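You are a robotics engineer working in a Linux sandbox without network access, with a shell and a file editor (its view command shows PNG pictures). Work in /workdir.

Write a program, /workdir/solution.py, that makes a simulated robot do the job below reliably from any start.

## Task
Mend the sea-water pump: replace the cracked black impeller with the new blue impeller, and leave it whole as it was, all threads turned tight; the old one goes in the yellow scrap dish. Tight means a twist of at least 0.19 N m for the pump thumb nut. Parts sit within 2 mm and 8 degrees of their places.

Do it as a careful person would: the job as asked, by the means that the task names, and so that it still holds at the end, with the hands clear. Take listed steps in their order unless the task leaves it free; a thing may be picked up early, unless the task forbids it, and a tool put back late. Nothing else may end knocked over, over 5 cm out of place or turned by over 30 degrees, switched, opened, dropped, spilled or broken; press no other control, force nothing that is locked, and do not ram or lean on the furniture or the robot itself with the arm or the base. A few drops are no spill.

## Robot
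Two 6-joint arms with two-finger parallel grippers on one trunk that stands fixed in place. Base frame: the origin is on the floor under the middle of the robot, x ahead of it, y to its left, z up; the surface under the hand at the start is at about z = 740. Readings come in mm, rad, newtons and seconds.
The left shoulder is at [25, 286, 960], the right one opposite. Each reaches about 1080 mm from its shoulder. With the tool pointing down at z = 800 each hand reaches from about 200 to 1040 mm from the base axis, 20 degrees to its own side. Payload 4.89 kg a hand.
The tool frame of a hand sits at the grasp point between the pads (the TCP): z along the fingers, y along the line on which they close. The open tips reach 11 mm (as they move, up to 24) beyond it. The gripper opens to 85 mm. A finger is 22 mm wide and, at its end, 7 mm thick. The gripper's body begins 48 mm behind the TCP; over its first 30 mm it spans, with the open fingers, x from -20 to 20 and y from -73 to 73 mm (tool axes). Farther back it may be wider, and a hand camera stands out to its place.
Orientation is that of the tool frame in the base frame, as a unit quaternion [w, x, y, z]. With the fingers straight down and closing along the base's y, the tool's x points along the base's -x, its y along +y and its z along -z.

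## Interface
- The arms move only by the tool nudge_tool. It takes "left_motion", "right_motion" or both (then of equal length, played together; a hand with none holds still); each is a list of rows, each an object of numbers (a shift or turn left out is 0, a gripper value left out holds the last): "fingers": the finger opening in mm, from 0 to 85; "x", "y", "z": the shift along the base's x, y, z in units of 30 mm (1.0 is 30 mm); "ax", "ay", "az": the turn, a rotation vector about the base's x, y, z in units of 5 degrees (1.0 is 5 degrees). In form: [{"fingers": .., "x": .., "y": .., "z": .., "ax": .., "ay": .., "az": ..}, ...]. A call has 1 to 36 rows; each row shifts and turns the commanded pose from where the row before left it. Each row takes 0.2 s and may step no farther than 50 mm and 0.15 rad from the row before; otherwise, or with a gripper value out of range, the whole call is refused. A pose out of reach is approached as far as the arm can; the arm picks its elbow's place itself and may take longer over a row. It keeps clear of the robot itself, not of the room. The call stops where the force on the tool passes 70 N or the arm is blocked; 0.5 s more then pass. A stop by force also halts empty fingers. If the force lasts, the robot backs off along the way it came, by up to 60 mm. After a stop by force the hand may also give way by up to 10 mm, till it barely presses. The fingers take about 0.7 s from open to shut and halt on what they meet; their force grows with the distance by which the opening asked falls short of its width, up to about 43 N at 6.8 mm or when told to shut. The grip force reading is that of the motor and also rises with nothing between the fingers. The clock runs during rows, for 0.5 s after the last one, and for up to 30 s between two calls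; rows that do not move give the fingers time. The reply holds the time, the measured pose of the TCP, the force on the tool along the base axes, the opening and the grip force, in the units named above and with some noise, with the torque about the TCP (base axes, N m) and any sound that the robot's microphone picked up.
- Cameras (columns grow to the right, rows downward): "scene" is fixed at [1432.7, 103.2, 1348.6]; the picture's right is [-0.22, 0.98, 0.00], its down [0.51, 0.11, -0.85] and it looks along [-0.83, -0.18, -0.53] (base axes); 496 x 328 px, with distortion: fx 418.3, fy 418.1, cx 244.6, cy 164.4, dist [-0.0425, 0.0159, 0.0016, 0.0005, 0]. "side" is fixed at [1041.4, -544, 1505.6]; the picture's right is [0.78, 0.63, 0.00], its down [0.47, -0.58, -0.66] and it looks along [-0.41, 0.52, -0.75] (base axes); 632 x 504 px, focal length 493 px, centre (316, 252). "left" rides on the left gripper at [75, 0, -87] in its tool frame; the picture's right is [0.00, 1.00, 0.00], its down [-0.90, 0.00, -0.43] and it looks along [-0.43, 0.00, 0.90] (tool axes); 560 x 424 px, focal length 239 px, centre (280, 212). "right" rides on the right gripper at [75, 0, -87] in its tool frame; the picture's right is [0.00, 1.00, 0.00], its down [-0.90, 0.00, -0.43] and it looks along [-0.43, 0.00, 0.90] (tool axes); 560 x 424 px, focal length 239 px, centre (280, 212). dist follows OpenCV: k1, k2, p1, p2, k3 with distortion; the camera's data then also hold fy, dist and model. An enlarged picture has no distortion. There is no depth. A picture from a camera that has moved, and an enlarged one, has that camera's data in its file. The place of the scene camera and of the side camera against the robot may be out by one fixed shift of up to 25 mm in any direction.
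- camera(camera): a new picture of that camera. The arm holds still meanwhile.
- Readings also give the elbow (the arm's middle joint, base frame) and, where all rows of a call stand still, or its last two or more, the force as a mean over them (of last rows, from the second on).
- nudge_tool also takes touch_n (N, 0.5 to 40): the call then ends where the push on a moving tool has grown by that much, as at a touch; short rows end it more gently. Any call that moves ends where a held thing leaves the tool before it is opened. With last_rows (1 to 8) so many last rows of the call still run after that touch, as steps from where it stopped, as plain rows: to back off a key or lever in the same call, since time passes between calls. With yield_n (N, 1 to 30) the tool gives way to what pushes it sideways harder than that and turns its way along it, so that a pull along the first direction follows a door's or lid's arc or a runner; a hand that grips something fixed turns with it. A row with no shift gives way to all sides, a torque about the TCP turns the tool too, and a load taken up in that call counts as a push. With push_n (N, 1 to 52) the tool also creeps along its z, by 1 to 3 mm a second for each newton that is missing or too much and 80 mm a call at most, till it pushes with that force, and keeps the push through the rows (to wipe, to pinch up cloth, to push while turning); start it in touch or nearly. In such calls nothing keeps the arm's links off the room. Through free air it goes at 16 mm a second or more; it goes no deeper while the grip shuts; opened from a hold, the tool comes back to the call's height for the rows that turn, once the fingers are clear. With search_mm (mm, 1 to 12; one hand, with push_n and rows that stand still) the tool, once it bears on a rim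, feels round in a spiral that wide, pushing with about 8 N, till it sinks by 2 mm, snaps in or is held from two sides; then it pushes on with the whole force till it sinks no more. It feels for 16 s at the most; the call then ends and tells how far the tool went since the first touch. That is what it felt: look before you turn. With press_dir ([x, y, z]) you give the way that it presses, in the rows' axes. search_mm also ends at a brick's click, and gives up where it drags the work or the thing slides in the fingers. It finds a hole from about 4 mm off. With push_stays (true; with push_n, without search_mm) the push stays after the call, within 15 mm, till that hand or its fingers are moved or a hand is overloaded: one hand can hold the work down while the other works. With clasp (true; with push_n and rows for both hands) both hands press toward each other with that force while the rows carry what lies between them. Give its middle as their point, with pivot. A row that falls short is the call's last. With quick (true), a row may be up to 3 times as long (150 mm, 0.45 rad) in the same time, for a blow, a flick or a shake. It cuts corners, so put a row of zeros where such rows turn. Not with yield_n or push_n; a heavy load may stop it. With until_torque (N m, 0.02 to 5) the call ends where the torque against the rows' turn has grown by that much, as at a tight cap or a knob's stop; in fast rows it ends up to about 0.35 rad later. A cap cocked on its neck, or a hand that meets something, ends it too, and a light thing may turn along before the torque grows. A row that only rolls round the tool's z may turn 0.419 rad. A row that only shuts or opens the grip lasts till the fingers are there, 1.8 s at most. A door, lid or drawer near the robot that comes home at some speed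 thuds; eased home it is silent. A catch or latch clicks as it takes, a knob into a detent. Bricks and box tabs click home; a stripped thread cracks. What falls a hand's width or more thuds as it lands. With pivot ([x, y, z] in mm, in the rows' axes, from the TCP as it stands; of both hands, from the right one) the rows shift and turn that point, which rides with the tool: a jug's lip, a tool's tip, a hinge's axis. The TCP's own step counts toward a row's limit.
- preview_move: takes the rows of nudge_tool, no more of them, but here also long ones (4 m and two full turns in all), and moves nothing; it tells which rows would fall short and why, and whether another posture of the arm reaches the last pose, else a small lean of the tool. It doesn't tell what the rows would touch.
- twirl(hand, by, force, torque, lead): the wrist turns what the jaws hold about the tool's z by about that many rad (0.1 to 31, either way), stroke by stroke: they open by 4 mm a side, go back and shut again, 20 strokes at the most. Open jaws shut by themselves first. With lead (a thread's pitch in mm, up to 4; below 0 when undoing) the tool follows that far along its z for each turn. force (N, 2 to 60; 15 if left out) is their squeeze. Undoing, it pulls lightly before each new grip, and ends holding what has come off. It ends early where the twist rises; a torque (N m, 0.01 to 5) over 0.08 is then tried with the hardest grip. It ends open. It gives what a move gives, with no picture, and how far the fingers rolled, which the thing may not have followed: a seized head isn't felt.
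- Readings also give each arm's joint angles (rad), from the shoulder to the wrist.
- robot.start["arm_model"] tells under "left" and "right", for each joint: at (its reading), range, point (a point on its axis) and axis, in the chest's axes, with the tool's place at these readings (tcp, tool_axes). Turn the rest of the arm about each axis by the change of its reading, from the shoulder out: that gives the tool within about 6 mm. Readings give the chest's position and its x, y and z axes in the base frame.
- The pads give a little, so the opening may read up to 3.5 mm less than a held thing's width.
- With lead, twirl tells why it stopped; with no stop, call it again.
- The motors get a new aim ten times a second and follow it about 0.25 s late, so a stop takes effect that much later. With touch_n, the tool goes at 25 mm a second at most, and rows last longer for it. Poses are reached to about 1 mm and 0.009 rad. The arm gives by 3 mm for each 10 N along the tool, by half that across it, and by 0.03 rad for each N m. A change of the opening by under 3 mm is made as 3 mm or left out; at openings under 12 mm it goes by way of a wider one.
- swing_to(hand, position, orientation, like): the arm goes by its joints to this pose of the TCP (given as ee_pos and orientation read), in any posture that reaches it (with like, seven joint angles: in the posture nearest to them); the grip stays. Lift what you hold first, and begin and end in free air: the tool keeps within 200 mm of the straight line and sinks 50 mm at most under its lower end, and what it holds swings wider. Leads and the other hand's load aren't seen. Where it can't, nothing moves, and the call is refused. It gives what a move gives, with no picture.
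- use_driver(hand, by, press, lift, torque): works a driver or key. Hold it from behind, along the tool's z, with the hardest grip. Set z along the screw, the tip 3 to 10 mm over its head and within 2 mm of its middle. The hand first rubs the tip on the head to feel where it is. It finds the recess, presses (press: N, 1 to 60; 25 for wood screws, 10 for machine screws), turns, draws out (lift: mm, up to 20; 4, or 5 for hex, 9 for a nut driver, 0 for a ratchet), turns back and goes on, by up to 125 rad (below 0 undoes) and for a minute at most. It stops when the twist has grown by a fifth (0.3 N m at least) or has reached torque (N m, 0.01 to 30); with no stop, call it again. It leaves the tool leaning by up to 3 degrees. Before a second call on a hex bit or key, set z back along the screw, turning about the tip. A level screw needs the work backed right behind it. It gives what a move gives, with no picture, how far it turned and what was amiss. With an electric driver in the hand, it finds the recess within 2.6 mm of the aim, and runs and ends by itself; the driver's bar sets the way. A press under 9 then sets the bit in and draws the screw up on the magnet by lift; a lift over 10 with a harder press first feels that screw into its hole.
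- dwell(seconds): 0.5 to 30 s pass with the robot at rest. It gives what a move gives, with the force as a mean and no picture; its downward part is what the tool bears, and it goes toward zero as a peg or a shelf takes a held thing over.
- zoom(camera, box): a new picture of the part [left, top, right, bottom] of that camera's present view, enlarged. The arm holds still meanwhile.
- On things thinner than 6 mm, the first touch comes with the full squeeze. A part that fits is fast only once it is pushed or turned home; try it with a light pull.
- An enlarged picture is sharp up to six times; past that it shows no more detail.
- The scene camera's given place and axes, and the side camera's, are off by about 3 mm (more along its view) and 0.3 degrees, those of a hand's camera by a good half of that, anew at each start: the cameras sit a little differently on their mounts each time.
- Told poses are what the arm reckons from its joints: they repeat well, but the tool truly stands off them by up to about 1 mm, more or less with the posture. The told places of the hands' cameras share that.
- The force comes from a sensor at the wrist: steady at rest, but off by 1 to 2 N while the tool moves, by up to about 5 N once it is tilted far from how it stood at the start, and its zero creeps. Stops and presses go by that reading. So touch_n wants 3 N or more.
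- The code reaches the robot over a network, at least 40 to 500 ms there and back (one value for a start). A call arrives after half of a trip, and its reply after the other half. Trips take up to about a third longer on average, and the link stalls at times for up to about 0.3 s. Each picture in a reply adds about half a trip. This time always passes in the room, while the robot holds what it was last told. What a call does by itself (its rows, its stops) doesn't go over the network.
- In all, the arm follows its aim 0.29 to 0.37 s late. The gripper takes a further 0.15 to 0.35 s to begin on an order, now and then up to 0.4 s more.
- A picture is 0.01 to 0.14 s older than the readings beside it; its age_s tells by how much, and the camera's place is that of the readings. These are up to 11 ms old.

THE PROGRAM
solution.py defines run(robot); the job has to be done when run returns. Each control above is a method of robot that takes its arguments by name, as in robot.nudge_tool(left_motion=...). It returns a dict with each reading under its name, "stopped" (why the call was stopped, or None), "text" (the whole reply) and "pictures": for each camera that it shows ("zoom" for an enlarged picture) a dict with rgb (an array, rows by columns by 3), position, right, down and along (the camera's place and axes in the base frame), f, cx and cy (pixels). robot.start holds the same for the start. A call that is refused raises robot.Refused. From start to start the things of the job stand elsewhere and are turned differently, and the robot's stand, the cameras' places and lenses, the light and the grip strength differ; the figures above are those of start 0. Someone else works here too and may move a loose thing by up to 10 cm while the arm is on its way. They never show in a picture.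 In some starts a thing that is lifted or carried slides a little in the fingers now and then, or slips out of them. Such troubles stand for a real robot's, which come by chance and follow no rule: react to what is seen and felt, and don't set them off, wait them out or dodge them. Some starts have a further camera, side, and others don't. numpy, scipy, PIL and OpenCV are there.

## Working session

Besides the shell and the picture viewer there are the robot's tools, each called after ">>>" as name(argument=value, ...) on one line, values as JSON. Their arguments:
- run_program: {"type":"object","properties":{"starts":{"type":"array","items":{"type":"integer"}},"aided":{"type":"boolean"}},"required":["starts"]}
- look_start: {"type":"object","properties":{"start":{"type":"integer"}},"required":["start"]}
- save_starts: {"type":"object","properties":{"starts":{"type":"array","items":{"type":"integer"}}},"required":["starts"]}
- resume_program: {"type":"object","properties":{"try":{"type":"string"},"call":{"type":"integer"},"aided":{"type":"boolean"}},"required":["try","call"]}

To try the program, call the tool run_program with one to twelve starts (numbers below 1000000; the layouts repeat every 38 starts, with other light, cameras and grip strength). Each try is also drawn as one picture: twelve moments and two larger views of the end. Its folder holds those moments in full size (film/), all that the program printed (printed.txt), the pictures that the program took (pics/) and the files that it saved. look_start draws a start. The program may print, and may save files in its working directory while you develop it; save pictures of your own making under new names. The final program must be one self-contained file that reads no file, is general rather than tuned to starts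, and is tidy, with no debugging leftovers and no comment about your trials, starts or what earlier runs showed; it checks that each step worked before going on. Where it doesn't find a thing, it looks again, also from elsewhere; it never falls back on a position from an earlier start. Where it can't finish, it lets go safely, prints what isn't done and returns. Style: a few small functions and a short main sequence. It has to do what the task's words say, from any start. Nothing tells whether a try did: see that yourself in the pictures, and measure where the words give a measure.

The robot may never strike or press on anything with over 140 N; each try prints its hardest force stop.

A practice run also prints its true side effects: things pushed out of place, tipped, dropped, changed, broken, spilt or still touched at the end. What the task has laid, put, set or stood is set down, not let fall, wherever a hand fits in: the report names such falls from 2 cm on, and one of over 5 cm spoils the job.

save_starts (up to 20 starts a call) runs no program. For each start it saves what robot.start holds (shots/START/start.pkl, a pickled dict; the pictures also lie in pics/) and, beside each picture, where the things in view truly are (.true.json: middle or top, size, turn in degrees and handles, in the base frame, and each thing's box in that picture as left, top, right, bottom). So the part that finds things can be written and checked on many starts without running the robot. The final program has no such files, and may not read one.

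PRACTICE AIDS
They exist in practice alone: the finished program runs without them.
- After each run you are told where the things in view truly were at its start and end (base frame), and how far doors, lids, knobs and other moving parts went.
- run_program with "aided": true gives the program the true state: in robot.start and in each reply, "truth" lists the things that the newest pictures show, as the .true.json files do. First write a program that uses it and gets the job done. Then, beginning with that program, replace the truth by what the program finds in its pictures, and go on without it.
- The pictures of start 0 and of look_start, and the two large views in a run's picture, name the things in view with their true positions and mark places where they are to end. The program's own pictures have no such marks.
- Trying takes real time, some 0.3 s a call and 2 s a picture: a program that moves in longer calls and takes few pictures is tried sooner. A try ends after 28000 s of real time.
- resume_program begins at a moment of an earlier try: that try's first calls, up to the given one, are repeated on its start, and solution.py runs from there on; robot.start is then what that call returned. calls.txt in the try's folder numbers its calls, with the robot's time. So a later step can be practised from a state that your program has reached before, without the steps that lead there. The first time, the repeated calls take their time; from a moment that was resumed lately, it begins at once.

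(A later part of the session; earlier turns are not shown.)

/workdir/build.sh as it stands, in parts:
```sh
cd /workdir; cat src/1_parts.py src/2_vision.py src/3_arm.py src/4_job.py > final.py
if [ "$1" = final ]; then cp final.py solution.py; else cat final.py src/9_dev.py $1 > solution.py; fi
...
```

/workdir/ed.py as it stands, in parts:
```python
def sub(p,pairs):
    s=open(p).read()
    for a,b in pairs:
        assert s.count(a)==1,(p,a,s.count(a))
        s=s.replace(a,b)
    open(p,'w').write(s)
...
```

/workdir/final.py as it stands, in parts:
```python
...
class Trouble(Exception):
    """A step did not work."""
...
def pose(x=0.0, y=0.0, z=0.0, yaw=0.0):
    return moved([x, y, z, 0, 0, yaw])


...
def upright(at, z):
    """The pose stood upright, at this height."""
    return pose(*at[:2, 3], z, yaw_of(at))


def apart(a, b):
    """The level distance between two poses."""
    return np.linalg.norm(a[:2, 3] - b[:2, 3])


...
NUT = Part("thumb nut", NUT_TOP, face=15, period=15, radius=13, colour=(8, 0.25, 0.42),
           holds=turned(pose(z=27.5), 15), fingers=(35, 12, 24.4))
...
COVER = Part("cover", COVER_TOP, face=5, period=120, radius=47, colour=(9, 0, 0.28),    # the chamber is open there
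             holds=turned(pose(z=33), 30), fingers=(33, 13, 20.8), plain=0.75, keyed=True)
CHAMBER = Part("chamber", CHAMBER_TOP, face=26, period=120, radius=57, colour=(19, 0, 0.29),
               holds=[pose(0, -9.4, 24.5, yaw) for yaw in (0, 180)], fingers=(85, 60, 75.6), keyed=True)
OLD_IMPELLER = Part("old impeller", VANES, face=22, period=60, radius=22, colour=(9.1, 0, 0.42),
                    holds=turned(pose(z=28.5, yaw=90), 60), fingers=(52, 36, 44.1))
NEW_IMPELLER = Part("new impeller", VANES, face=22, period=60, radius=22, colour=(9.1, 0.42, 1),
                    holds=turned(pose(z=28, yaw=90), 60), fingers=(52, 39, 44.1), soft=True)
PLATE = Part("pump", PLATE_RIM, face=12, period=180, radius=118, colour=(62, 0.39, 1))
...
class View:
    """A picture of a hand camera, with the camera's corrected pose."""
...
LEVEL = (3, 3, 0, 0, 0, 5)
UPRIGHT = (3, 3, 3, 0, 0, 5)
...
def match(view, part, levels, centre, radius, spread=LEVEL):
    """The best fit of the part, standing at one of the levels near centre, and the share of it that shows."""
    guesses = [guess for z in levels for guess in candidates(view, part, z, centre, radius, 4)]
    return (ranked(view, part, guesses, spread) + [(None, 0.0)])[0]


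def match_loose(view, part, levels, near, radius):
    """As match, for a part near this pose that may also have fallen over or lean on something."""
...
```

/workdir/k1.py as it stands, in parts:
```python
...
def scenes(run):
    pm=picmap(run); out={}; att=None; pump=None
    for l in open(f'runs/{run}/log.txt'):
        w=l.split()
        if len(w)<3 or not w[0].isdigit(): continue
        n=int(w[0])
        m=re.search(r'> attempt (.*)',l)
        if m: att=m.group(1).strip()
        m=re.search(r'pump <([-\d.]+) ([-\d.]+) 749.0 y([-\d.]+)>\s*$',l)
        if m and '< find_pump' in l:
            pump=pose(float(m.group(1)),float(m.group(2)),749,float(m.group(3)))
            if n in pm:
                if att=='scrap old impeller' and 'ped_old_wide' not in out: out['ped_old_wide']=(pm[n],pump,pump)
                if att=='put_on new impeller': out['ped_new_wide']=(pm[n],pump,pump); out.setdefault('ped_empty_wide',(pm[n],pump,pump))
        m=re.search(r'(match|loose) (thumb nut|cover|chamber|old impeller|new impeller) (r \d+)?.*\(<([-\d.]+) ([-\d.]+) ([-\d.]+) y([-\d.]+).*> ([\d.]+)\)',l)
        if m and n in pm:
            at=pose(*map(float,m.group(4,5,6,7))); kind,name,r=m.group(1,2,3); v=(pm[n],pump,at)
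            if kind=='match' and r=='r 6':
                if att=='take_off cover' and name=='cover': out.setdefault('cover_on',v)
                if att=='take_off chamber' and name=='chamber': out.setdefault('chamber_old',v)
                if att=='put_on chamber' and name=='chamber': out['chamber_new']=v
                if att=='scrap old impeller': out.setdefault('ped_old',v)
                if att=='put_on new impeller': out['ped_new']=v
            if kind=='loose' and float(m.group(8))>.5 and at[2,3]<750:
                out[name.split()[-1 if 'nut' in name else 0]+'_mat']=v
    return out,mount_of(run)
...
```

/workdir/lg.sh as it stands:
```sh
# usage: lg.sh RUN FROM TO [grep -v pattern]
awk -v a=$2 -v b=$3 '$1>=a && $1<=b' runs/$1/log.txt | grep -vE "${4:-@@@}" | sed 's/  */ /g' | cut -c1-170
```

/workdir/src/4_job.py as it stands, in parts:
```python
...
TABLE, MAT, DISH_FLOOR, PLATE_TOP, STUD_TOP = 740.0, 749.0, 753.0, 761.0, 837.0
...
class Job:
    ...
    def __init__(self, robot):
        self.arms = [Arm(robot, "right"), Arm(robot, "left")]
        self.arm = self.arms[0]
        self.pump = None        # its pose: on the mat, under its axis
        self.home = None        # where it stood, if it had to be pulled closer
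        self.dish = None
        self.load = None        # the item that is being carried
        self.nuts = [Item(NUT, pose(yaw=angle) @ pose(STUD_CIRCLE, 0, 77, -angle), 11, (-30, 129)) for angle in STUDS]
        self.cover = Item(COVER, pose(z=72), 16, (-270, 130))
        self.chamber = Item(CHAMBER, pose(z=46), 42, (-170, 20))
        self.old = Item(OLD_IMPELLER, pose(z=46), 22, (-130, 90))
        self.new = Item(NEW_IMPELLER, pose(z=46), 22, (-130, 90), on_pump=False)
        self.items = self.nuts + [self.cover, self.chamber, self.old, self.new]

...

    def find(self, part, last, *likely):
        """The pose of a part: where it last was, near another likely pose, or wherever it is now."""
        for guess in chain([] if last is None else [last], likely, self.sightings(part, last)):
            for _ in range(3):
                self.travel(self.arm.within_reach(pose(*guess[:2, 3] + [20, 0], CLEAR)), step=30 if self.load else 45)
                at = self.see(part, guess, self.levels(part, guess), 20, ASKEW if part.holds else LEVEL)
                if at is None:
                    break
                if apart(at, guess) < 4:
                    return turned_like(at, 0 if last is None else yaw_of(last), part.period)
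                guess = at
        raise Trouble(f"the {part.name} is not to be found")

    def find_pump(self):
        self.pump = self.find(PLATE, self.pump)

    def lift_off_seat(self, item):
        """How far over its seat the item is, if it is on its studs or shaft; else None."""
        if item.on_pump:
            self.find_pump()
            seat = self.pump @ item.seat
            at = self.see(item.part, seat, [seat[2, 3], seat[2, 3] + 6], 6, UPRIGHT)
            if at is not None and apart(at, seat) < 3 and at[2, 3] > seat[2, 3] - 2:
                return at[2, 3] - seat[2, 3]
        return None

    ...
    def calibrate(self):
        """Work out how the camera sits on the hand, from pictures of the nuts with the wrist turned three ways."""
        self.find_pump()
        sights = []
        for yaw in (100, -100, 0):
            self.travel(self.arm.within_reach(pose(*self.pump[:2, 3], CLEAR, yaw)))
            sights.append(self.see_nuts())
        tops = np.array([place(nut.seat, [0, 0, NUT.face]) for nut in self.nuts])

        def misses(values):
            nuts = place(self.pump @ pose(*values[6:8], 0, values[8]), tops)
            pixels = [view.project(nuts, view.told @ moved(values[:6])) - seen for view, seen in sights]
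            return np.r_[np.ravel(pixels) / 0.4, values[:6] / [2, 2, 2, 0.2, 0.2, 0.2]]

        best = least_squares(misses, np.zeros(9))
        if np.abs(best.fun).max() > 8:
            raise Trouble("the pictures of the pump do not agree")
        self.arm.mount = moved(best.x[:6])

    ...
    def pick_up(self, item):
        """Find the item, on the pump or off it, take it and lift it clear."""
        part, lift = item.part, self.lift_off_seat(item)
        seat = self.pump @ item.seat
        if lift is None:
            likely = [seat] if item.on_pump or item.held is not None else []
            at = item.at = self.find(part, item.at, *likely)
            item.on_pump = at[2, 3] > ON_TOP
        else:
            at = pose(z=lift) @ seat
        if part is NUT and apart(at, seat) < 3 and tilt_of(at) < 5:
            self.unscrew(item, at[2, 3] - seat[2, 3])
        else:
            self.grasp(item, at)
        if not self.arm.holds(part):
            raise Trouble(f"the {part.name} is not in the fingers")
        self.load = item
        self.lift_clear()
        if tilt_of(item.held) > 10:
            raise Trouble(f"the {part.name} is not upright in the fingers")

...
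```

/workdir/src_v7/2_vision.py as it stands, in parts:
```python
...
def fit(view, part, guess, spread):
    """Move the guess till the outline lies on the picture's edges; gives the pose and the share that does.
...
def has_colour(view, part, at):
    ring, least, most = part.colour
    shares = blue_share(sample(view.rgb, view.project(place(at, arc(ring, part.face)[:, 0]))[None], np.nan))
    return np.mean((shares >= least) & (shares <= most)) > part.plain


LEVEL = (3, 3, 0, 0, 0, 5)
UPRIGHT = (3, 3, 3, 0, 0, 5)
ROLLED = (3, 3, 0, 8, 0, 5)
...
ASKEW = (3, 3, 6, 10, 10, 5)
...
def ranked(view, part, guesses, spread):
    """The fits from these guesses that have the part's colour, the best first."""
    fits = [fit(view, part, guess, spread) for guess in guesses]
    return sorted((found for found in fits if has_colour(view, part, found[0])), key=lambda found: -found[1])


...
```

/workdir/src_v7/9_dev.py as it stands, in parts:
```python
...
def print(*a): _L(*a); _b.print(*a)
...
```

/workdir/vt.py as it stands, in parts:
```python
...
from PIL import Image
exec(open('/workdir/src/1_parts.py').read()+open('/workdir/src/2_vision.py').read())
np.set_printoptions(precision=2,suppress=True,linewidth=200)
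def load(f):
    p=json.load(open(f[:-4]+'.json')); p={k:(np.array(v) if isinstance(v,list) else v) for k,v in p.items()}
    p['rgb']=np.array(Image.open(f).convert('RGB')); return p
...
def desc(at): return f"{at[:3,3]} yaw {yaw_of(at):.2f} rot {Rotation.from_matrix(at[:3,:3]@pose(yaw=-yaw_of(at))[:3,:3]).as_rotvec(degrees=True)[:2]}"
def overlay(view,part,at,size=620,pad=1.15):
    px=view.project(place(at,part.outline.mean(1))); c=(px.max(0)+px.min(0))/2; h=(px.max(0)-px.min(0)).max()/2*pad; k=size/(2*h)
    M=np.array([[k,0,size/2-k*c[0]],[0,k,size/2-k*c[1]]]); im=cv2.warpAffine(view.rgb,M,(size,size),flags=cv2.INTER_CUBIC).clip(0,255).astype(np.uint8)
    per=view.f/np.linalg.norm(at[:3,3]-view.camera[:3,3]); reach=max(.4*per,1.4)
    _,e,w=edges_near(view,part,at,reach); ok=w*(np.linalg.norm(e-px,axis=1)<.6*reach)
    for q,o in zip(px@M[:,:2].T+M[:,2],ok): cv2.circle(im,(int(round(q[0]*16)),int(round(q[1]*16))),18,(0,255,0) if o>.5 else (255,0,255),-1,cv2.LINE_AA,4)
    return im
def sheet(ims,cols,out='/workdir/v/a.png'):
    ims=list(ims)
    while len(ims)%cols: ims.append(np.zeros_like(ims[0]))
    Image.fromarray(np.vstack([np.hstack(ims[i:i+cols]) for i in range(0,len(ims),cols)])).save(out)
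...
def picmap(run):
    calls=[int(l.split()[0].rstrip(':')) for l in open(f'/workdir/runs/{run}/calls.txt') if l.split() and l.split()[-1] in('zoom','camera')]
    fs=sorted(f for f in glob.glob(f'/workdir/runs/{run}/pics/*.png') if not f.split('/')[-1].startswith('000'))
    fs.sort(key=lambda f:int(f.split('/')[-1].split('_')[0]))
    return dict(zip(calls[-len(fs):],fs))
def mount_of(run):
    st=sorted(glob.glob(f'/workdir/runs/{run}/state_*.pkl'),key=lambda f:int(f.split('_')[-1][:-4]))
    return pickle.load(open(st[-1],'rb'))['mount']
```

>>> run_program(starts=[240,247,255,222,223,224,225,226])

```text
start 240: the program ran to its end; ended at 1098 s after 515 calls; force stops 0; side effects: none; picture: runs/046_start240/film.png
truly, at the start (base frame, mm): new blue impeller middle [741.0, 81.0, 760.0], turned -25.0 degrees; pump chamber middle [895.0, -104.0, 808.0], turned 180.0 degrees; pump cover middle [895.0, -104.0, 830.0], turned 180.0 degrees; pump thumb nut middle [895.0, -134.0, 833.0], turned 180.0 degrees; pump thumb nut middle [929.0, -76.0, 833.0], turned 180.0 degrees; pump thumb nut middle [861.0, -76.0, 833.0], turned 180.0 degrees; yellow scrap dish inside top [595.0, -90.0, 753.0], turned 180.0 degrees; pump leaflet middle [835.0, -374.0, 873.0], turned -176.0 degrees; yellow scrap dish middle [595.0, -90.0, 761.0], turned 180.0 degrees
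truly, at the end (base frame, mm): new blue impeller middle [897.0, -94.0, 806.0], turned 1.0 degrees; pump chamber middle [898.0, -103.0, 808.0], turned -179.0 degrees; pump cover middle [898.0, -103.0, 830.0], turned -179.0 degrees; pump thumb nut middle [898.0, -133.0, 833.0], turned 69.0 degrees; pump thumb nut middle [931.0, -74.0, 833.0], turned -87.0 degrees; pump thumb nut middle [864.0, -75.0, 833.0], turned 83.0 degrees; cracked black impeller middle [595.0, -89.0, 764.0], turned -121.0 degrees; yellow scrap dish inside top [595.0, -90.0, 753.0], turned 180.0 degrees; yellow scrap dish middle [595.0, -90.0, 761.0], turned 180.0 degrees
truly, parts that move: blue mailer right front ear turns from 90 (shut) to 0 (open) degrees: -0 at the start, -0 to -0 on the way, -0 at the end; blue mailer front wall turns from 90 (shut) to 0 (open) degrees: 0 at the start, 0 to 0 on the way, 0 at the end; blue mailer left front ear turns from 90 (shut) to 0 (open) degrees: -0 at the start, -0 to -0 on the way, -0 at the end
The pump is mended.

start 247: the program ran to its end; ended at 1082 s after 553 calls; force stops 0; side effects: none; picture: runs/046_start247/film.png
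truly, at the start (base frame, mm): new blue impeller middle [711.0, -23.0, 760.0], turned 75.0 degrees; pump chamber middle [895.0, -154.0, 808.0], turned 180.0 degrees; pump cover middle [895.0, -154.0, 830.0], turned -180.0 degrees; pump thumb nut middle [895.0, -184.0, 833.0], turned -180.0 degrees; pump thumb nut middle [929.0, -126.0, 833.0], turned -180.0 degrees; pump thumb nut middle [861.0, -126.0, 833.0], turned -180.0 degrees; yellow scrap dish inside top [595.0, -140.0, 753.0], turned -180.0 degrees; pump leaflet middle [856.0, -421.0, 873.0], turned 176.0 degrees; yellow scrap dish middle [595.0, -140.0, 761.0], turned -180.0 degrees
truly, at the end (base frame, mm): new blue impeller middle [896.0, -144.0, 806.0], turned 120.0 degrees; pump chamber middle [897.0, -153.0, 808.0], turned -179.0 degrees; pump cover middle [897.0, -153.0, 830.0], turned -180.0 degrees; pump thumb nut middle [897.0, -182.0, 833.0], turned 87.0 degrees; pump thumb nut middle [930.0, -124.0, 833.0], turned 1.0 degrees; pump thumb nut middle [863.0, -124.0, 833.0], turned 95.0 degrees; cracked black impeller middle [595.0, -139.0, 764.0], turned -120.0 degrees; yellow scrap dish inside top [595.0, -139.0, 753.0], turned 180.0 degrees; yellow scrap dish middle [595.0, -139.0, 761.0], turned 180.0 degrees
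Trouble: the chamber has slid in the fingers.
Trouble: a part slipped out of the fingers.
Trouble: the cover has slid in the fingers.
The pump is mended.

start 255: the program ran to its end; ended at 1070 s after 523 calls; force stops 0; side effects: none; picture: runs/046_start255/film.png
truly, at the start (base frame, mm): new blue impeller middle [747.0, 14.0, 760.0], turned -112.0 degrees; pump chamber middle [895.0, -104.0, 808.0], turned 180.0 degrees; pump cover middle [895.0, -104.0, 830.0], turned 180.0 degrees; pump thumb nut middle [895.0, -134.0, 833.0], turned 180.0 degrees; pump thumb nut middle [929.0, -76.0, 833.0], turned 180.0 degrees; pump thumb nut middle [861.0, -76.0, 833.0], turned 180.0 degrees; yellow scrap dish inside top [595.0, -90.0, 753.0], turned 180.0 degrees; yellow scrap dish middle [595.0, -90.0, 761.0], turned 180.0 degrees; pump leaflet middle [769.0, -371.0, 873.0], turned -175.0 degrees
truly, at the end (base frame, mm): new blue impeller middle [898.0, -95.0, 806.0], turned 1.0 degrees; pump chamber middle [899.0, -104.0, 808.0], turned -179.0 degrees; pump cover middle [899.0, -104.0, 830.0], turned -179.0 degrees; pump thumb nut middle [899.0, -134.0, 833.0], turned 83.0 degrees; pump thumb nut middle [932.0, -75.0, 833.0], turned 65.0 degrees; pump thumb nut middle [865.0, -76.0, 833.0], turned 65.0 degrees; cracked black impeller middle [594.0, -88.0, 764.0], turned -180.0 degrees; yellow scrap dish inside top [595.0, -89.0, 753.0], turned 180.0 degrees; yellow scrap dish middle [595.0, -89.0, 761.0], turned 180.0 degrees
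The pump is mended.

start 222: the program ran to its end; ended at 1176 s after 525 calls; force stops 0; side effects: none; picture: runs/046_start222/film.png
truly, at the start (base frame, mm): new blue impeller middle [722.0, -14.0, 760.0], turned 123.0 degrees; pump chamber middle [845.0, -154.0, 808.0], turned 180.0 degrees; pump cover middle [845.0, -154.0, 830.0], turned -180.0 degrees; pump thumb nut middle [845.0, -184.0, 833.0], turned -180.0 degrees; pump thumb nut middle [879.0, -126.0, 833.0], turned -180.0 degrees; pump thumb nut middle [811.0, -126.0, 833.0], turned -180.0 degrees; yellow scrap dish inside top [545.0, -140.0, 753.0], turned -180.0 degrees; pump leaflet middle [799.0, -412.0, 873.0], turned 178.0 degrees; yellow scrap dish middle [545.0, -140.0, 761.0], turned -180.0 degrees; pump pedestal middle [845.0, -145.0, 793.0], turned -180.0 degrees; pump kit board middle [845.0, -120.0, 744.0], turned -180.0 degrees
truly, at the end (base frame, mm): new blue impeller middle [844.0, -145.0, 806.0], turned -180.0 degrees; pump chamber middle [845.0, -155.0, 808.0], turned 180.0 degrees; pump cover middle [845.0, -155.0, 830.0], turned 180.0 degrees; pump thumb nut middle [844.0, -184.0, 833.0], turned 84.0 degrees; pump thumb nut middle [878.0, -126.0, 833.0], turned 66.0 degrees; pump thumb nut middle [810.0, -126.0, 833.0], turned 61.0 degrees; cracked black impeller middle [545.0, -141.0, 764.0], turned -180.0 degrees; yellow scrap dish inside top [545.0, -140.0, 753.0], turned 180.0 degrees; yellow scrap dish middle [545.0, -140.0, 761.0], turned 180.0 degrees
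Trouble: the chamber has slid in the fingers.
The pump is mended.

start 223: the program ran to its end; ended at 986 s after 490 calls; force stops 0; side effects: none; picture: runs/046_start223/film.png
truly, at the start (base frame, mm): new blue impeller middle [593.0, 123.0, 760.0], turned 162.0 degrees; pump chamber middle [795.0, 46.0, 808.0], turned 180.0 degrees; pump cover middle [795.0, 46.0, 830.0], turned 180.0 degrees; pump thumb nut middle [795.0, 16.0, 833.0], turned 180.0 degrees; pump thumb nut middle [829.0, 74.0, 833.0], turned 180.0 degrees; pump thumb nut middle [761.0, 74.0, 833.0], turned 180.0 degrees; yellow scrap dish inside top [495.0, 60.0, 753.0], turned 180.0 degrees; yellow scrap dish middle [495.0, 60.0, 761.0], turned 180.0 degrees; pump leaflet middle [837.0, -227.0, 873.0], turned 177.0 degrees
truly, at the end (base frame, mm): new blue impeller middle [794.0, 54.0, 806.0], turned 120.0 degrees; pump chamber middle [794.0, 44.0, 808.0], turned 180.0 degrees; pump cover middle [793.0, 45.0, 830.0], turned 180.0 degrees; pump thumb nut middle [794.0, 15.0, 833.0], turned 83.0 degrees; pump thumb nut middle [827.0, 73.0, 833.0], turned 70.0 degrees; pump thumb nut middle [760.0, 73.0, 833.0], turned 79.0 degrees; cracked black impeller middle [494.0, 59.0, 764.0], turned 180.0 degrees; yellow scrap dish inside top [494.0, 59.0, 753.0], turned 180.0 degrees; yellow scrap dish middle [494.0, 59.0, 761.0], turned 180.0 degrees
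Trouble: the new impeller has moved.
The pump is mended.

start 224: the program ran to its end; ended at 984 s after 470 calls; force stops 0; side effects: none; picture: runs/046_start224/film.png
truly, at the start (base frame, mm): new blue impeller middle [633.0, 183.0, 760.0], turned -131.0 degrees; pump chamber middle [845.0, 46.0, 808.0], turned 180.0 degrees; pump cover middle [845.0, 46.0, 830.0], turned 180.0 degrees; pump thumb nut middle [845.0, 16.0, 833.0], turned 180.0 degrees; pump thumb nut middle [879.0, 74.0, 833.0], turned 180.0 degrees; pump thumb nut middle [811.0, 74.0, 833.0], turned 180.0 degrees; yellow scrap dish inside top [545.0, 60.0, 753.0], turned 180.0 degrees; yellow scrap dish middle [545.0, 60.0, 761.0], turned 180.0 degrees; pump leaflet middle [839.0, -223.0, 873.0], turned -176.0 degrees; pump pedestal middle [845.0, 55.0, 793.0], turned 180.0 degrees
truly, at the end (base frame, mm): new blue impeller middle [845.0, 55.0, 806.0], turned -180.0 degrees; pump chamber middle [846.0, 45.0, 808.0], turned 180.0 degrees; pump cover middle [844.0, 45.0, 830.0], turned 180.0 degrees; pump thumb nut middle [845.0, 16.0, 833.0], turned 84.0 degrees; pump thumb nut middle [879.0, 74.0, 833.0], turned -92.0 degrees; pump thumb nut middle [811.0, 74.0, 833.0], turned 64.0 degrees; cracked black impeller middle [546.0, 60.0, 764.0], turned -120.0 degrees; yellow scrap dish inside top [545.0, 60.0, 753.0], turned 180.0 degrees; yellow scrap dish middle [545.0, 60.0, 761.0], turned 180.0 degrees
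The pump is mended.

start 225: the program ran to its end; ended at 1144 s after 550 calls; force stops 0; side effects: none; picture: runs/046_start225/film.png
truly, at the start (base frame, mm): new blue impeller middle [664.0, 4.0, 760.0], turned 86.0 degrees; pump chamber middle [795.0, -154.0, 808.0], turned 180.0 degrees; pump cover middle [795.0, -154.0, 830.0], turned 180.0 degrees; pump thumb nut middle [795.0, -184.0, 833.0], turned 180.0 degrees; pump thumb nut middle [829.0, -126.0, 833.0], turned 180.0 degrees; pump thumb nut middle [761.0, -126.0, 833.0], turned 180.0 degrees; yellow scrap dish inside top [495.0, -140.0, 753.0], turned 180.0 degrees; pump leaflet middle [796.0, -411.0, 873.0], turned 178.0 degrees; pump pedestal middle [795.0, -145.0, 793.0], turned 180.0 degrees; pump kit board middle [795.0, -120.0, 744.0], turned 180.0 degrees; yellow scrap dish middle [495.0, -140.0, 761.0], turned 180.0 degrees
truly, at the end (base frame, mm): new blue impeller middle [794.0, -145.0, 806.0], turned 121.0 degrees; pump chamber middle [794.0, -155.0, 808.0], turned 180.0 degrees; pump cover middle [794.0, -154.0, 830.0], turned 180.0 degrees; pump thumb nut middle [794.0, -184.0, 833.0], turned 39.0 degrees; pump thumb nut middle [828.0, -126.0, 833.0], turned 67.0 degrees; pump thumb nut middle [760.0, -126.0, 833.0], turned 66.0 degrees; cracked black impeller middle [495.0, -139.0, 764.0], turned -120.0 degrees; yellow scrap dish inside top [494.0, -140.0, 753.0], turned 180.0 degrees; yellow scrap dish middle [494.0, -140.0, 761.0], turned 180.0 degrees
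Trouble: a part slipped out of the fingers.
Trouble: the cover has moved.
Trouble: a part slipped out of the fingers.
Trouble: the thumb nut is not upright in the fingers.
Trouble: the thumb nut is not upright in the fingers.
The pump is mended.

start 226: the program ran to its end; ended at 1284 s after 579 calls; force stops 0; side effects: none; picture: runs/046_start226/film.png
truly, at the start (base frame, mm): new blue impeller middle [647.0, 128.0, 760.0], turned 25.0 degrees; pump chamber middle [795.0, 46.0, 808.0], turned 180.0 degrees; pump cover middle [795.0, 46.0, 830.0], turned 180.0 degrees; pump thumb nut middle [795.0, 16.0, 833.0], turned 180.0 degrees; pump thumb nut middle [829.0, 74.0, 833.0], turned 180.0 degrees; pump thumb nut middle [761.0, 74.0, 833.0], turned 180.0 degrees; yellow scrap dish inside top [495.0, 60.0, 753.0], turned 180.0 degrees; pump leaflet middle [815.0, -211.0, 873.0], turned -179.0 degrees; yellow scrap dish middle [495.0, 60.0, 761.0], turned 180.0 degrees; pump kit board middle [795.0, 80.0, 744.0], turned 180.0 degrees; pump pedestal middle [795.0, 55.0, 793.0], turned 180.0 degrees
truly, at the end (base frame, mm): new blue impeller middle [794.0, 55.0, 806.0], turned 60.0 degrees; pump chamber middle [794.0, 45.0, 808.0], turned 180.0 degrees; pump cover middle [794.0, 45.0, 830.0], turned -180.0 degrees; pump thumb nut middle [794.0, 16.0, 833.0], turned 83.0 degrees; pump thumb nut middle [828.0, 74.0, 833.0], turned 50.0 degrees; pump thumb nut middle [760.0, 74.0, 833.0], turned 68.0 degrees; cracked black impeller middle [494.0, 59.0, 764.0], turned -180.0 degrees; yellow scrap dish inside top [494.0, 60.0, 753.0], turned 180.0 degrees; yellow scrap dish middle [494.0, 60.0, 761.0], turned 180.0 degrees
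Trouble: a part slipped out of the fingers.
Trouble: a part slipped out of the fingers.
Trouble: the thumb nut is not upright in the fingers.
Trouble: the thumb nut is not upright in the fingers.
Trouble: a part slipped out of the fingers.
Trouble: the thumb nut is not in the fingers.
The pump is mended.
```

```bash
cd /workdir; grep -H -E "loose|match (scrap|pump)" runs/046_*/log.txt runs/045_*/log.txt | sed 's/  */ /g; s/runs\///; s/\/log.txt//' | python3 -c "
import sys,re
for l in sys.stdin:
    m=re.search(r' ([\d.]+)\) [\d.]+s',l)
    if m and .33<float(m.group(1))<.6: print(l.strip()[:150])
"
```

```text
046_start222: 20 33.9 match pump r 20 (<842.8 -143.2 749.0 y-179.9> 0.49) 0.5s
046_start222: 471 1104.3 match pump r 20 (<882.3 -144.9 749.0 y-180.0> 0.44) 0.5s
046_start222: 473 1106.5 match pump r 20 (<861.7 -144.9 749.0 y0.1> 0.49) 0.4s
046_start222: 519 1168.1 match scrap dish r 20 (<543.4 -117.1 749.0 y0.0> 0.45) 0.2s
046_start223: 486 981.1 match scrap dish r 20 (<496.1 55.9 749.0 y89.9> 0.57) 0.3s
046_start224: 461 971.6 match pump r 20 (<819.2 30.1 749.0 y89.9> 0.37) 0.3s
046_start225: 383 803.7 loose thumb nut (749.00) [827.5 -7.4] (<821.2 -7.3 761.4 y-146.4 t90.0> 0.53) 8.4s
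046_start225: 505 1091.4 match pump r 20 (<783.4 -144.4 749.0 y-179.9> 0.52) 0.5s
046_start226: 8 16.6 match pump r 20 (<794.9 54.2 749.0 y179.8> 0.54) 0.5s
046_start226: 387 852.4 loose thumb nut (826.00 837.00) [793.83 15.96] (<764.7 18.2 842.8 y10.9 t72.9> 0.45) 11.5s
046_start226: 389 866.1 loose thumb nut (826.00 837.00) [764.71 18.25] (<761.0 19.0 840.2 y19.5 t64.5> 0.49) 12.2s
046_start226: 403 896.5 loose thumb nut (826.00 837.00) [761.02 19. ] (<780.8 24.6 832.8 y145.3 t114.7> 0.35) 13.8s
046_start226: 405 911.8 loose thumb nut (826.00 837.00) [793.97 15.6 ] (<764.1 18.7 843.5 y13.0 t72.4> 0.48) 9.2s
046_start240: 226 492.5 match pump r 20 (<854.7 -86.7 749.0 y0.1> 0.44) 0.4s
046_start240: 398 904.1 match pump r 20 (<844.6 -95.0 749.0 y-179.8> 0.49) 0.3s
046_start247: 19 29.9 match pump r 20 (<897.7 -146.4 749.0 y-0.1> 0.50) 0.4s
046_start247: 21 31.4 match pump r 20 (<897.7 -146.3 749.0 y0.0> 0.50) 0.4s
045_start201: 8 14.3 match pump r 20 (<796.3 55.4 749.0 y0.3> 0.49) 0.4s
045_start201: 10 16.7 match pump r 20 (<796.3 55.5 749.0 y0.3> 0.48) 0.4s
045_start212: 6 10.6 match pump r 20 (<789.1 -42.9 749.0 y180.0> 0.48) 0.3s
045_start212: 64 174.6 loose thumb nut (749.00) [784.01 51.38] (<791.6 78.8 757.5 y14.9 t20.4> 0.38) 8.9s
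045_start212: 85 243.7 loose thumb nut (749.00) [714.64 90.84] (<712.5 90.2 761.4 y-135.9 t90.0> 0.58) 9.6s
045_start213: 98 240.5 loose thumb nut (749.00) [679.46 -18.8 ] (<684.5 -27.5 762.9 y17.9 t70.9> 0.50) 7.2s
045_start213: 100 249.2 loose thumb nut (749.00) [684.5 -27.51] (<684.4 -28.3 762.8 y-5.5 t72.0> 0.52) 8.1s
045_start213: 110 277.6 loose thumb nut (749.00) [684.43 -28.27] (<700.8 -29.9 762.8 y177.3 t107.5> 0.41) 8.4s
045_start215: 6 10.8 match pump r 20 (<794.1 -95.1 749.0 y-180.0> 0.58) 0.3s
045_start216: 6 8.7 match pump r 20 (<794.9 -47.2 749.0 y-0.1> 0.47) 0.4s
045_start217: 20 31.1 match pump r 20 (<894.0 -96.8 749.0 y-0.0> 0.48) 0.5s
045_start217: 22 32.8 match pump r 20 (<894.0 -96.7 749.0 y-180.0> 0.47) 0.4s
045_start220: 6 9.9 match pump r 20 (<841.0 -94.1 749.0 y179.9> 0.48) 0.3s
045_start220: 8 11.6 match pump r 20 (<841.4 -94.6 749.0 y179.9> 0.47) 0.4s
045_start220: 248 511.3 loose cover (749.00) [741.32 32.81] (<722.1 55.9 748.7 y-0.3 t0.1> 0.56) 4.4s
045_start221: 8 16.4 match pump r 20 (<794.3 4.7 749.0 y-179.7> 0.49) 0.4s
```

```bash
cd /workdir && sh lg.sh 046_start226 378 425 'find_pump|find pump|match pump|lift_off_seat|free_spot|best_hold|\. l' | cut -c1-140; echo; sh lg.sh 045_start213 92 128 'find_pump|find pump|match pump|lift_off_seat|free_spot|best_hold|\. r' | cut -c1-140; python3 - <<'E'
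from vt import *
ims=[]
for run,ns in (('046_start226',(387,389,403,405)),('045_start213',(98,100,110,112))):
    pm=picmap(run)
    for n in ns:
        n=min(pm,key=lambda k:abs(k-n)); ims.append(cv2.resize(load(pm[n])['rgb'],(420,318)))
sheet(ims,4)
E
```

```text
 380 834.5 < screw_on None 
 380 834.5 < install None 
 382 836.1 < find <793.9 55.0 749.0 y-0.1> 
 383 836.1 match thumb nut r 6 (<827.5 74.6 826.1 y17.8> 0.83) 0.3s
 383 836.1 < put_on None 
 383 836.1 > attempt put_on thumb nut1
 383 836.1 > put_on thumb nut1
 383 836.1 JOLT thumb nut <618.5 167.1 749.0 y-7.4>
 383 836.1 > pick_up thumb nut1
 383 836.1 > find thumb nut <618.5 167.1 749.0 y-7.4> <793.8 16.0 826.0 y-0.1>
 385 839.4 loose thumb nut (749.00) [618.53 167.15] (<630.8 196.1 761.4 y-13.5 t90.0> 0.09) 9.8s
 387 852.4 loose thumb nut (826.00 837.00) [793.83 15.96] (<764.7 18.2 842.8 y10.9 t72.9> 0.45) 11.5s
 389 866.1 loose thumb nut (826.00 837.00) [764.71 18.25] (<761.0 19.0 840.2 y19.5 t64.5> 0.49) 12.2s
 389 866.1 < find <761.0 19.0 840.2 y-35.1 t64.5> 
 389 866.1 > grasp thumb nut1 <761.0 19.0 840.2 y-35.1 t64.5>
 393 886.0 < grasp None 
 393 886.0 Trouble: the thumb nut is not in the fingers.
 395 888.6 > put_on thumb nut1
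 397 891.4 < find <794.1 54.5 749.0 y-0.1> 
 398 891.4 match thumb nut r 6 (<794.1 17.3 834.8 y5.1> 0.16) 0.2s
 398 891.4 > pick_up thumb nut1
 400 893.8 < find <794.0 54.6 749.0 y-0.1> 
 401 893.8 match thumb nut r 6 (None 0.00) 0.3s
 401 893.8 > find thumb nut <761.0 19.0 840.2 y-35.1 t64.5> <794.0 15.6 826.0 y-0.1>
 403 896.5 loose thumb nut (826.00 837.00) [761.02 19. ] (<780.8 24.6 832.8 y145.3 t114.7> 0.35) 13.8s
 405 911.8 loose thumb nut (826.00 837.00) [793.97 15.6 ] (<764.1 18.7 843.5 y13.0 t72.4> 0.48) 9.2s
 407 922.3 loose thumb nut (826.00 837.00) [764.15 18.72] (<764.0 23.1 855.7 y-174.9 t151.6> 0.20) 11.1s
 411 939.0 loose thumb nut (761.00) [840. -3.82] (<836.2 -24.6 773.4 y-87.0 t90.0> 0.11) 7.6s
 413 948.4 loose thumb nut (761.00) [781.26 111.45] (<780.5 100.0 772.4 y0.3 t51.9> 0.16) 8.1s
 415 957.9 loose thumb nut (761.00) [798.05 74.05] (None 0.00) 4.3s
 417 964.7 loose thumb nut (761.00) [837.02 112.88] (<834.1 98.0 775.5 y5.0 t74.8> 0.18) 5.8s
 419 973.1 loose thumb nut (749.00) [696.56 184.24] (<696.0 184.3 749.0 y13.3> 0.91) 1.2s
 419 973.1 < find <696.0 184.3 749.0 y-31.7> 
 419 973.1 > grasp thumb nut1 <696.0 184.3 749.0 y-31.7>
 422 980.6 match thumb nut r 4 (<695.8 184.4 749.0 y-1.7> 0.69) 0.1s
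 424 984.8 < grasp None 
 425 986.6 < pick_up None held <-0.3 -0.0 -28.1 y-1.7 t0.5>
 425 986.6 > install

 92 231.4 < pick_up None held <0.2 0.0 -29.0 y-0.0 t0.3>
 92 231.4 > lay_aside
 92 231.4 > set_down <627.4 33.9 749.0 y-0.1>
 93 235.1 Trouble: a part slipped out of the fingers.
 94 236.6 > take_off thumb nut1
 96 238.3 > pick_up thumb nut1
 96 238.3 > find thumb nut <679.5 -18.8 749.0 y-0.2> <795.7 -134.0 826.0 y-0.1>
 98 240.5 loose thumb nut (749.00) [679.46 -18.8 ] (<684.5 -27.5 762.9 y17.9 t70.9> 0.50) 7.2s
 100 249.2 loose thumb nut (749.00) [684.5 -27.51] (<684.4 -28.3 762.8 y-5.5 t72.0> 0.52) 8.1s
 100 249.2 < find <684.4 -28.3 762.8 y-5.5 t72.0> 
 100 249.2 > grasp thumb nut1 <684.4 -28.3 762.8 y-5.5 t72.0>
 104 268.4 < grasp None 
 104 268.4 Trouble: the thumb nut is not in the fingers.
 106 272.1 > take_off thumb nut1
 108 275.4 > pick_up thumb nut1
 108 275.4 > find thumb nut <684.4 -28.3 762.8 y-5.5 t72.0> <795.7 -134.0 826.0 y-0.1>
 110 277.6 loose thumb nut (749.00) [684.43 -28.27] (<700.8 -29.9 762.8 y177.3 t107.5> 0.41) 8.4s
 112 287.6 loose thumb nut (749.00 761.00) [700.83 -29.91] (<703.1 -28.4 763.7 y-139.9 t101.0> 0.26) 8.6s
 114 298.3 loose thumb nut (826.00 837.00) [ 795.67 -134.01] (<775.5 -135.1 844.3 y6.8 t40.1> 0.17) 9.7s
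 118 312.8 loose thumb nut (761.00) [725.17 -54.46] (<720.6 -54.8 761.0 y6.3> 0.94) 1.4s
 120 315.7 loose thumb nut (761.00) [720.58 -54.76] (<720.5 -54.8 761.0 y6.3> 0.95) 1.3s
 120 315.7 < find <720.5 -54.8 761.0 y-8.7> 
 120 315.7 > grasp thumb nut1 <720.5 -54.8 761.0 y-8.7>
 123 323.4 match thumb nut r 4 (<720.7 -55.0 761.0 y6.3> 0.96) 0.1s
 125 327.6 < grasp None 
 126 329.6 < pick_up None held <-0.2 0.0 -28.2 y1.1 t0.1>
 126 329.6 > lay_aside
 126 329.6 > set_down <627.8 34.0 749.0 y-0.1>
```

View /workdir/v/a.png

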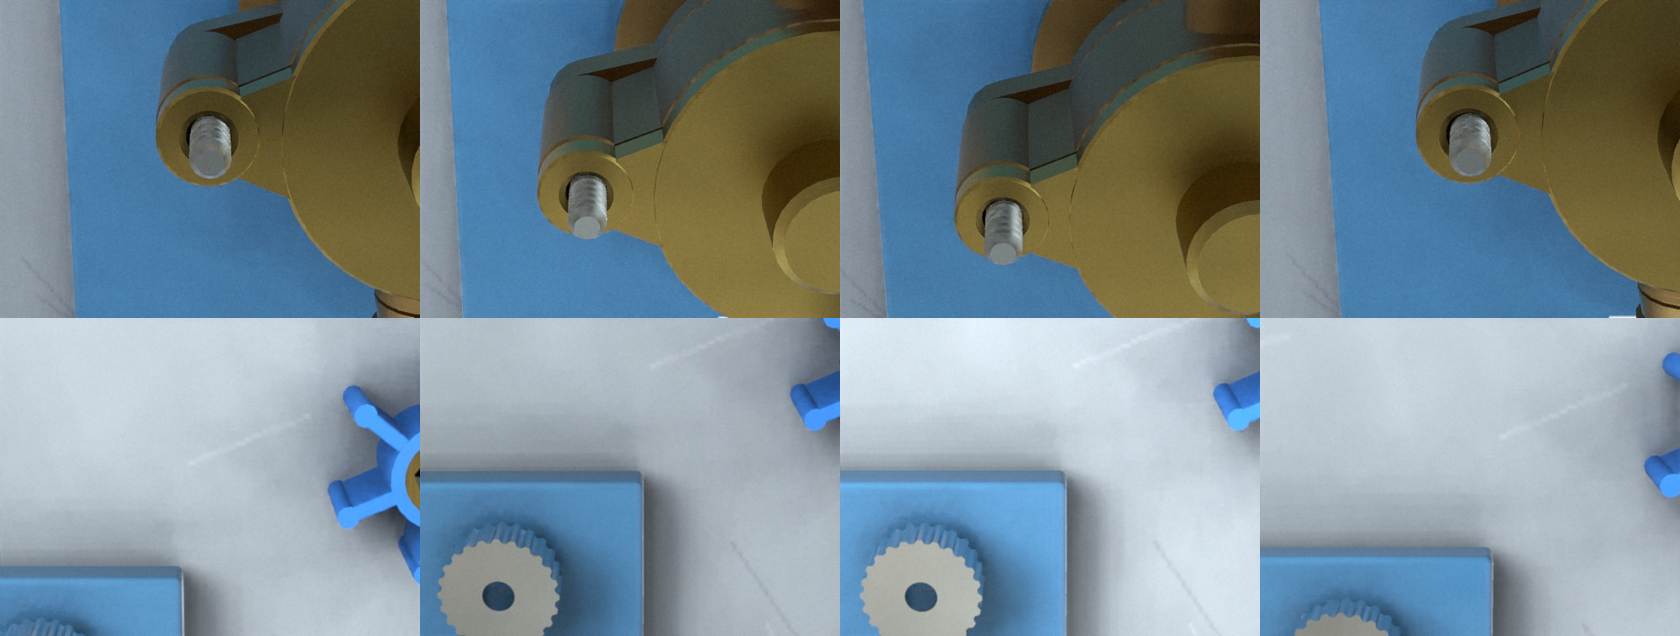

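```bash
cd /workdir && cat > k4.py <<'E'
from vt import *
ims=[]
for run,n,lv,c in (('046_start226',389,[826.,837.],(764.71,18.25)),('045_start213',100,[749.],(684.5,-27.51))):
    view=View(load(picmap(run)[n]),mount_of(run))
    at,s=match_loose(view,NUT,lv,pose(*c,lv[0]),20)
    if at is None: print(run,None); continue
    ray=view.camera[:3,3]-at[:3,3]
    print(run,desc(at),round(s,2),'seen at',np.degrees(np.arccos(ray@at[:3,2]/np.linalg.norm(ray))).round())
    ims.append(overlay(view,NUT,at,420,2))
for run,n in (('045_start212',6),('045_start216',6)):
    view=View(load(picmap(run)[n]),np.eye(4))
    for sp in (LEVEL,UPRIGHT):
        at,s=match(view,PLATE,[749.],np.array([795,-45.]),20,sp); print(run,desc(at),round(s,2))
        if sp is LEVEL: ims.append(overlay(view,PLATE,at,420,1.1))
    print(' mount',mount_of(run)[:3,3],Rotation.from_matrix(mount_of(run)[:3,:3]).as_rotvec(degrees=True))
sheet(ims,4)
E
python3 k4.py; for r in runs/038_* runs/042_* runs/045_*; do grep -m1 "match pump" $r/log.txt | sed 's/.*> \([0-9.]*\)).*/\1/'; done | sort | tr '\n' ' '; echo; echo post-calibration; for r in runs/038_* runs/042_* runs/045_*; do awk '/< calibrate/{c=1} c&&/match pump/' $r/log.txt | sed 's/.*> \([0-9.]*\)).*/\1/'; done | sort | uniq -c | head -12 | tr '\n' ' '; echo; for r in runs/038_* runs/042_* runs/045_*; do grep "match scrap" $r/log.txt | sed 's/.*> \([0-9.]*\)).*/\1/'; done | sort | uniq -c | head -8 | tr '\n' ' '; sh lg.sh 045_start212 3 10 | cut -c1-120
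```

```text
046_start226 [760.72  19.29 840.61] yaw -2.18 rot [-12.86  63.21] 0.49 seen at 84.0
045_start213 [694.9  -15.09 761.2 ] yaw 92.10 rot [-66.49  68.82] 0.18 seen at 106.0
045_start212 [789.1  -42.91 749.  ] yaw 179.98 rot [0. 0.] 0.48
045_start212 [789.64 -44.   752.06] yaw -179.98 rot [0. 0.] 0.81
 mount [-1.48  1.53  4.2 ] [-0.14 -0.02  0.02]
045_start216 [794.98 -47.25 749.  ] yaw -0.14 rot [-0. -0.] 0.48
045_start216 [794.32 -46.15 745.39] yaw -0.11 rot [0. 0.] 0.85
 mount [ 1.03  2.47 -1.93] [-0.08  0.09  0.03]
0.46 0.46 0.47 0.47 0.47 0.48 0.48 0.48 0.48 0.49 0.49 0.49 0.49 0.49 0.49 0.49 0.50 0.50 0.51 0.51 0.52 0.58 0.60 0.63 0.64 0.70 0.73 0.79 0.80 0.83 0.83 0.84 0.85 0.86 0.87 
post-calibration
      5 0.61       7 0.62      13 0.63       7 0.64       5 0.65       1 0.66       3 0.67       3 0.68       1 0.69       1 0.70       5 0.71       9 0.72 
      1 0.61       4 0.62       4 0.63       3 0.64       7 0.65       7 0.66       4 0.67       2 0.68  3 6.7 . r 8 [85] [619.5, -9.7, 1030.0] y0.0 F[0.2, -0.8, -0.4] T0.0 w85.2 g0.1 e[-0.5,0.3,-0.0] s43 
 4 6.7 < choose_arm None 
 4 6.7 > attempt calibrate
 4 6.7 > calibrate
 4 6.7 > find pump <791.1 -44.1 749.0 y0.3>
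 5 10.6 . r 6 [85] [811.6, -44.3, 889.9] y0.0 F[-0.1, -0.7, 0.0] T0.0 w85.2 g0.0 e[0.5,-0.2,-0.1] s40 
 6 10.6 match pump r 20 (<789.1 -42.9 749.0 y180.0> 0.48) 0.3s
 6 10.6 < find <789.1 -42.9 749.0 y-0.0> 
 6 10.6 < find_pump None pump <789.1 -42.9 749.0 y-0.0>
 7 14.0 . r 6 [85] [789.1, -43.8, 889.4] y100.1 F[0.0, -0.5, -0.1] T0.0 w85.2 g0.1 e[-0.0,-0.9,-0.6] s22 
 8 14.0 match thumb nut r 12 (<759.2 -29.3 828.4 y13.0> 0.75) 0.1s
 8 14.0 match thumb nut r 12 (<793.1 -88.0 828.6 y13.1> 0.78) 0.1s
 8 14.0 match thumb nut r 12 (<826.9 -29.5 828.8 y13.0> 0.67) 0.1s
 9 18.1 . r 10 [85] [790.0, -43.5, 890.7] y-100.0 F[0.2, -0.4, -0.2] T0.0 w85.2 g0.1 e[0.9,-0.6,0.7] s0 
 10 18.1 match thumb nut r 12 (<762.2 -22.8 828.7 y12.7> 0.68) 0.1s
 10 18.1 match thumb nut r 12 (<796.2 -81.6 828.5 y13.0> 0.78) 0.1s
 10 18.1 match thumb nut r 12 (<830.1 -22.9 828.4 y13.1> 0.71) 0.1s
```

View /workdir/v/a.png

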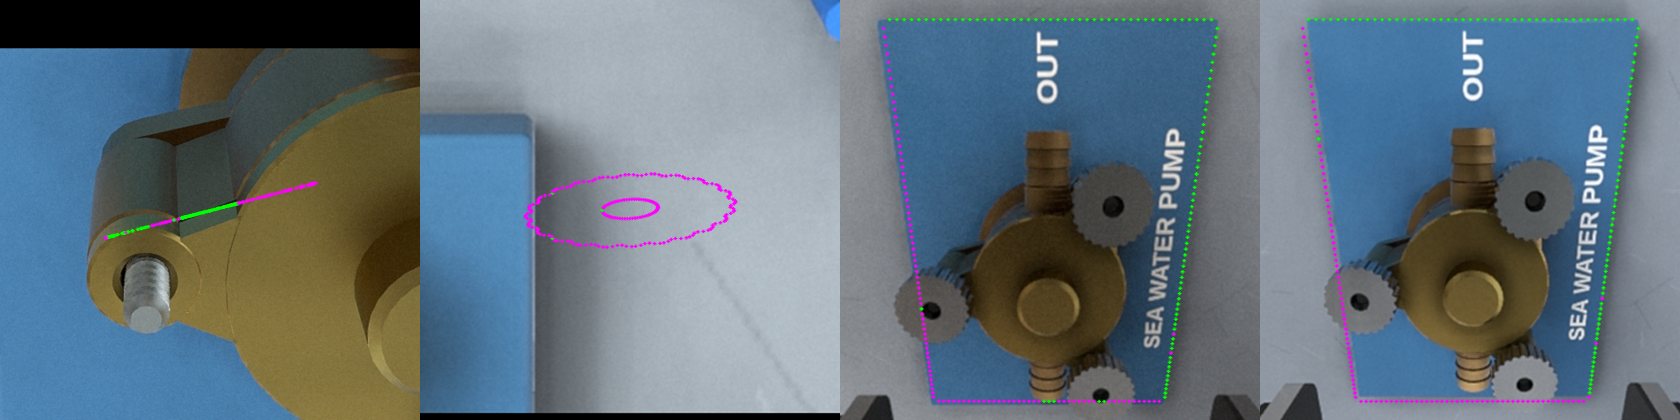

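```bash
cd /workdir && python3 - <<'E'
from ed import *
sub('src/2_vision.py',[('''LEVEL = (3, 3, 0, 0, 0, 5)
''','''def faces_camera(view, at):
    """Whether an outline at this pose shows broadly; seen edge-on, it would fit any straight edge."""
    ray = view.camera[:3, 3] - at[:3, 3]
    return ray @ at[:3, 2] > 0.45 * np.linalg.norm(ray)


LEVEL = (3, 3, 0, 0, 0, 5)
'''),
('''    """The fits from these guesses that have the part's colour, the best first."""
    fits = [fit(view, part, guess, spread) for guess in guesses]
    return sorted((found for found in fits if has_colour(view, part, found[0])), key=lambda found: -found[1])
''','''    """The fits from these guesses that can be the part, the best first."""
    fits = sorted((fit(view, part, guess, spread) for guess in guesses), key=lambda found: -found[1])
    return [(at, share) for at, share in fits if faces_camera(view, at) and has_colour(view, part, at)]
''')])
sub('src/4_job.py',[('''        self.load = None        # the item that is being carried
''','''        self.load = None        # the item that is being carried
        self.misses = []        # where the fingers closed on nothing, since they last held something
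'''),
('''    def find(self, part, last, *likely):
''','''    def find(self, part, last, *likely, spread=LEVEL):
'''),
('''20, ASKEW if part.holds else LEVEL)
                if at is None:
''','''20, ASKEW if part.holds else spread)
                if at is None or part.holds and sum(apart(at, miss) < 8 for miss in self.misses) > 1:
'''),
('''        self.find_pump()
        sights = []
''','''        self.pump = upright(self.find(PLATE, self.pump, spread=UPRIGHT), MAT)
        sights = []
'''),
('''            raise Trouble(f"the {part.name} is not in the fingers")
        self.load = item
''','''            self.misses.append(at)
            raise Trouble(f"the {part.name} is not in the fingers")
        self.load, self.misses = item, []
'''),
('''        def misses(values):''','''        def errors(values):'''),
('''least_squares(misses, np.zeros(9))''','''least_squares(errors, np.zeros(9))''')])
E
awk 'length>120' src/[1-4]*.py; python3 k4.py; cat > k5.py <<'E'
"""all earlier loose matches of leaning parts, again"""
from vt import *
from multiprocessing import Pool
import os
cv2.setNumThreads(1)
PARTS={p.name:p for p in (NUT,COVER,CHAMBER,OLD_IMPELLER,NEW_IMPELLER)}
jobs=[]
for r in sorted(glob.glob('runs/03[3-9]_*')+glob.glob('runs/04[0-6]_*')):
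    if not os.path.exists(r+'/log.txt') or not glob.glob(r+'/state_*'): continue
    run=r[5:]; first=None
    for l in open(r+'/log.txt'):
        m=re.search(r'^\s*(\d+) .*loose (.*) \(([\d. ]+)\) \[\s*([-\d.]+)\s+([-\d.]+)\s*\] \(<([-\d.]+) ([-\d.]+) ([-\d.]+) y([-\d.]+) t([\d.]+)> ([\d.]+)\)',l)
        if m and float(m.group(11))>.38 and 25<float(m.group(10))<170 and abs(float(m.group(10))-90)>.5 and abs(float(m.group(10))-37.5)>1.5: print(run,' '.join(l.split()[:1]+l.split()[2:]))
E
python3 k5.py
```

```text
046_start226 [779.76  15.34 838.26] yaw -106.10 rot [ 37.7  -89.19] 0.22 seen at 65.0
045_start213 [694.9  -15.09 761.2 ] yaw 92.10 rot [-66.49  68.82] 0.18 seen at 106.0
045_start212 [789.1  -42.91 749.  ] yaw 179.98 rot [0. 0.] 0.48
045_start212 [789.64 -44.   752.06] yaw -179.98 rot [0. 0.] 0.81
 mount [-1.48  1.53  4.2 ] [-0.14 -0.02  0.02]
045_start216 [794.98 -47.25 749.  ] yaw -0.14 rot [-0. -0.] 0.48
045_start216 [794.32 -46.15 745.39] yaw -0.11 rot [0. 0.] 0.85
 mount [ 1.03  2.47 -1.93] [-0.08  0.09  0.03]
035_start20 444 loose new impeller (761.00) [891.34 -27.56] (<886.8 -12.9 776.9 y54.5 t56.6> 0.88) 3.0s
035_start20 446 loose new impeller (761.00) [886.81 -12.89] (<886.9 -12.9 776.9 y73.8 t56.9> 0.88) 1.9s
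035_start20 455 loose new impeller (761.00) [886.92 -12.88] (<887.1 -13.0 777.0 y-106.1 t57.4> 0.89) 3.3s
043_start20 550 loose chamber (761.00) [797.86 -29.26] (<802.3 -5.6 798.7 y126.5 t61.5> 0.75) 3.7s
043_start20 552 loose chamber (795.00 837.00) [802.32 -5.56] (<802.1 -5.3 799.2 y126.5 t61.5> 0.73) 6.6s
045_start213 98 loose thumb nut (749.00) [679.46 -18.8 ] (<684.5 -27.5 762.9 y17.9 t70.9> 0.50) 7.2s
045_start213 100 loose thumb nut (749.00) [684.5 -27.51] (<684.4 -28.3 762.8 y-5.5 t72.0> 0.52) 8.1s
045_start213 110 loose thumb nut (749.00) [684.43 -28.27] (<700.8 -29.9 762.8 y177.3 t107.5> 0.41) 8.4s
046_start226 387 loose thumb nut (826.00 837.00) [793.83 15.96] (<764.7 18.2 842.8 y10.9 t72.9> 0.45) 11.5s
046_start226 389 loose thumb nut (826.00 837.00) [764.71 18.25] (<761.0 19.0 840.2 y19.5 t64.5> 0.49) 12.2s
046_start226 405 loose thumb nut (826.00 837.00) [793.97 15.6 ] (<764.1 18.7 843.5 y13.0 t72.4> 0.48) 9.2s
```

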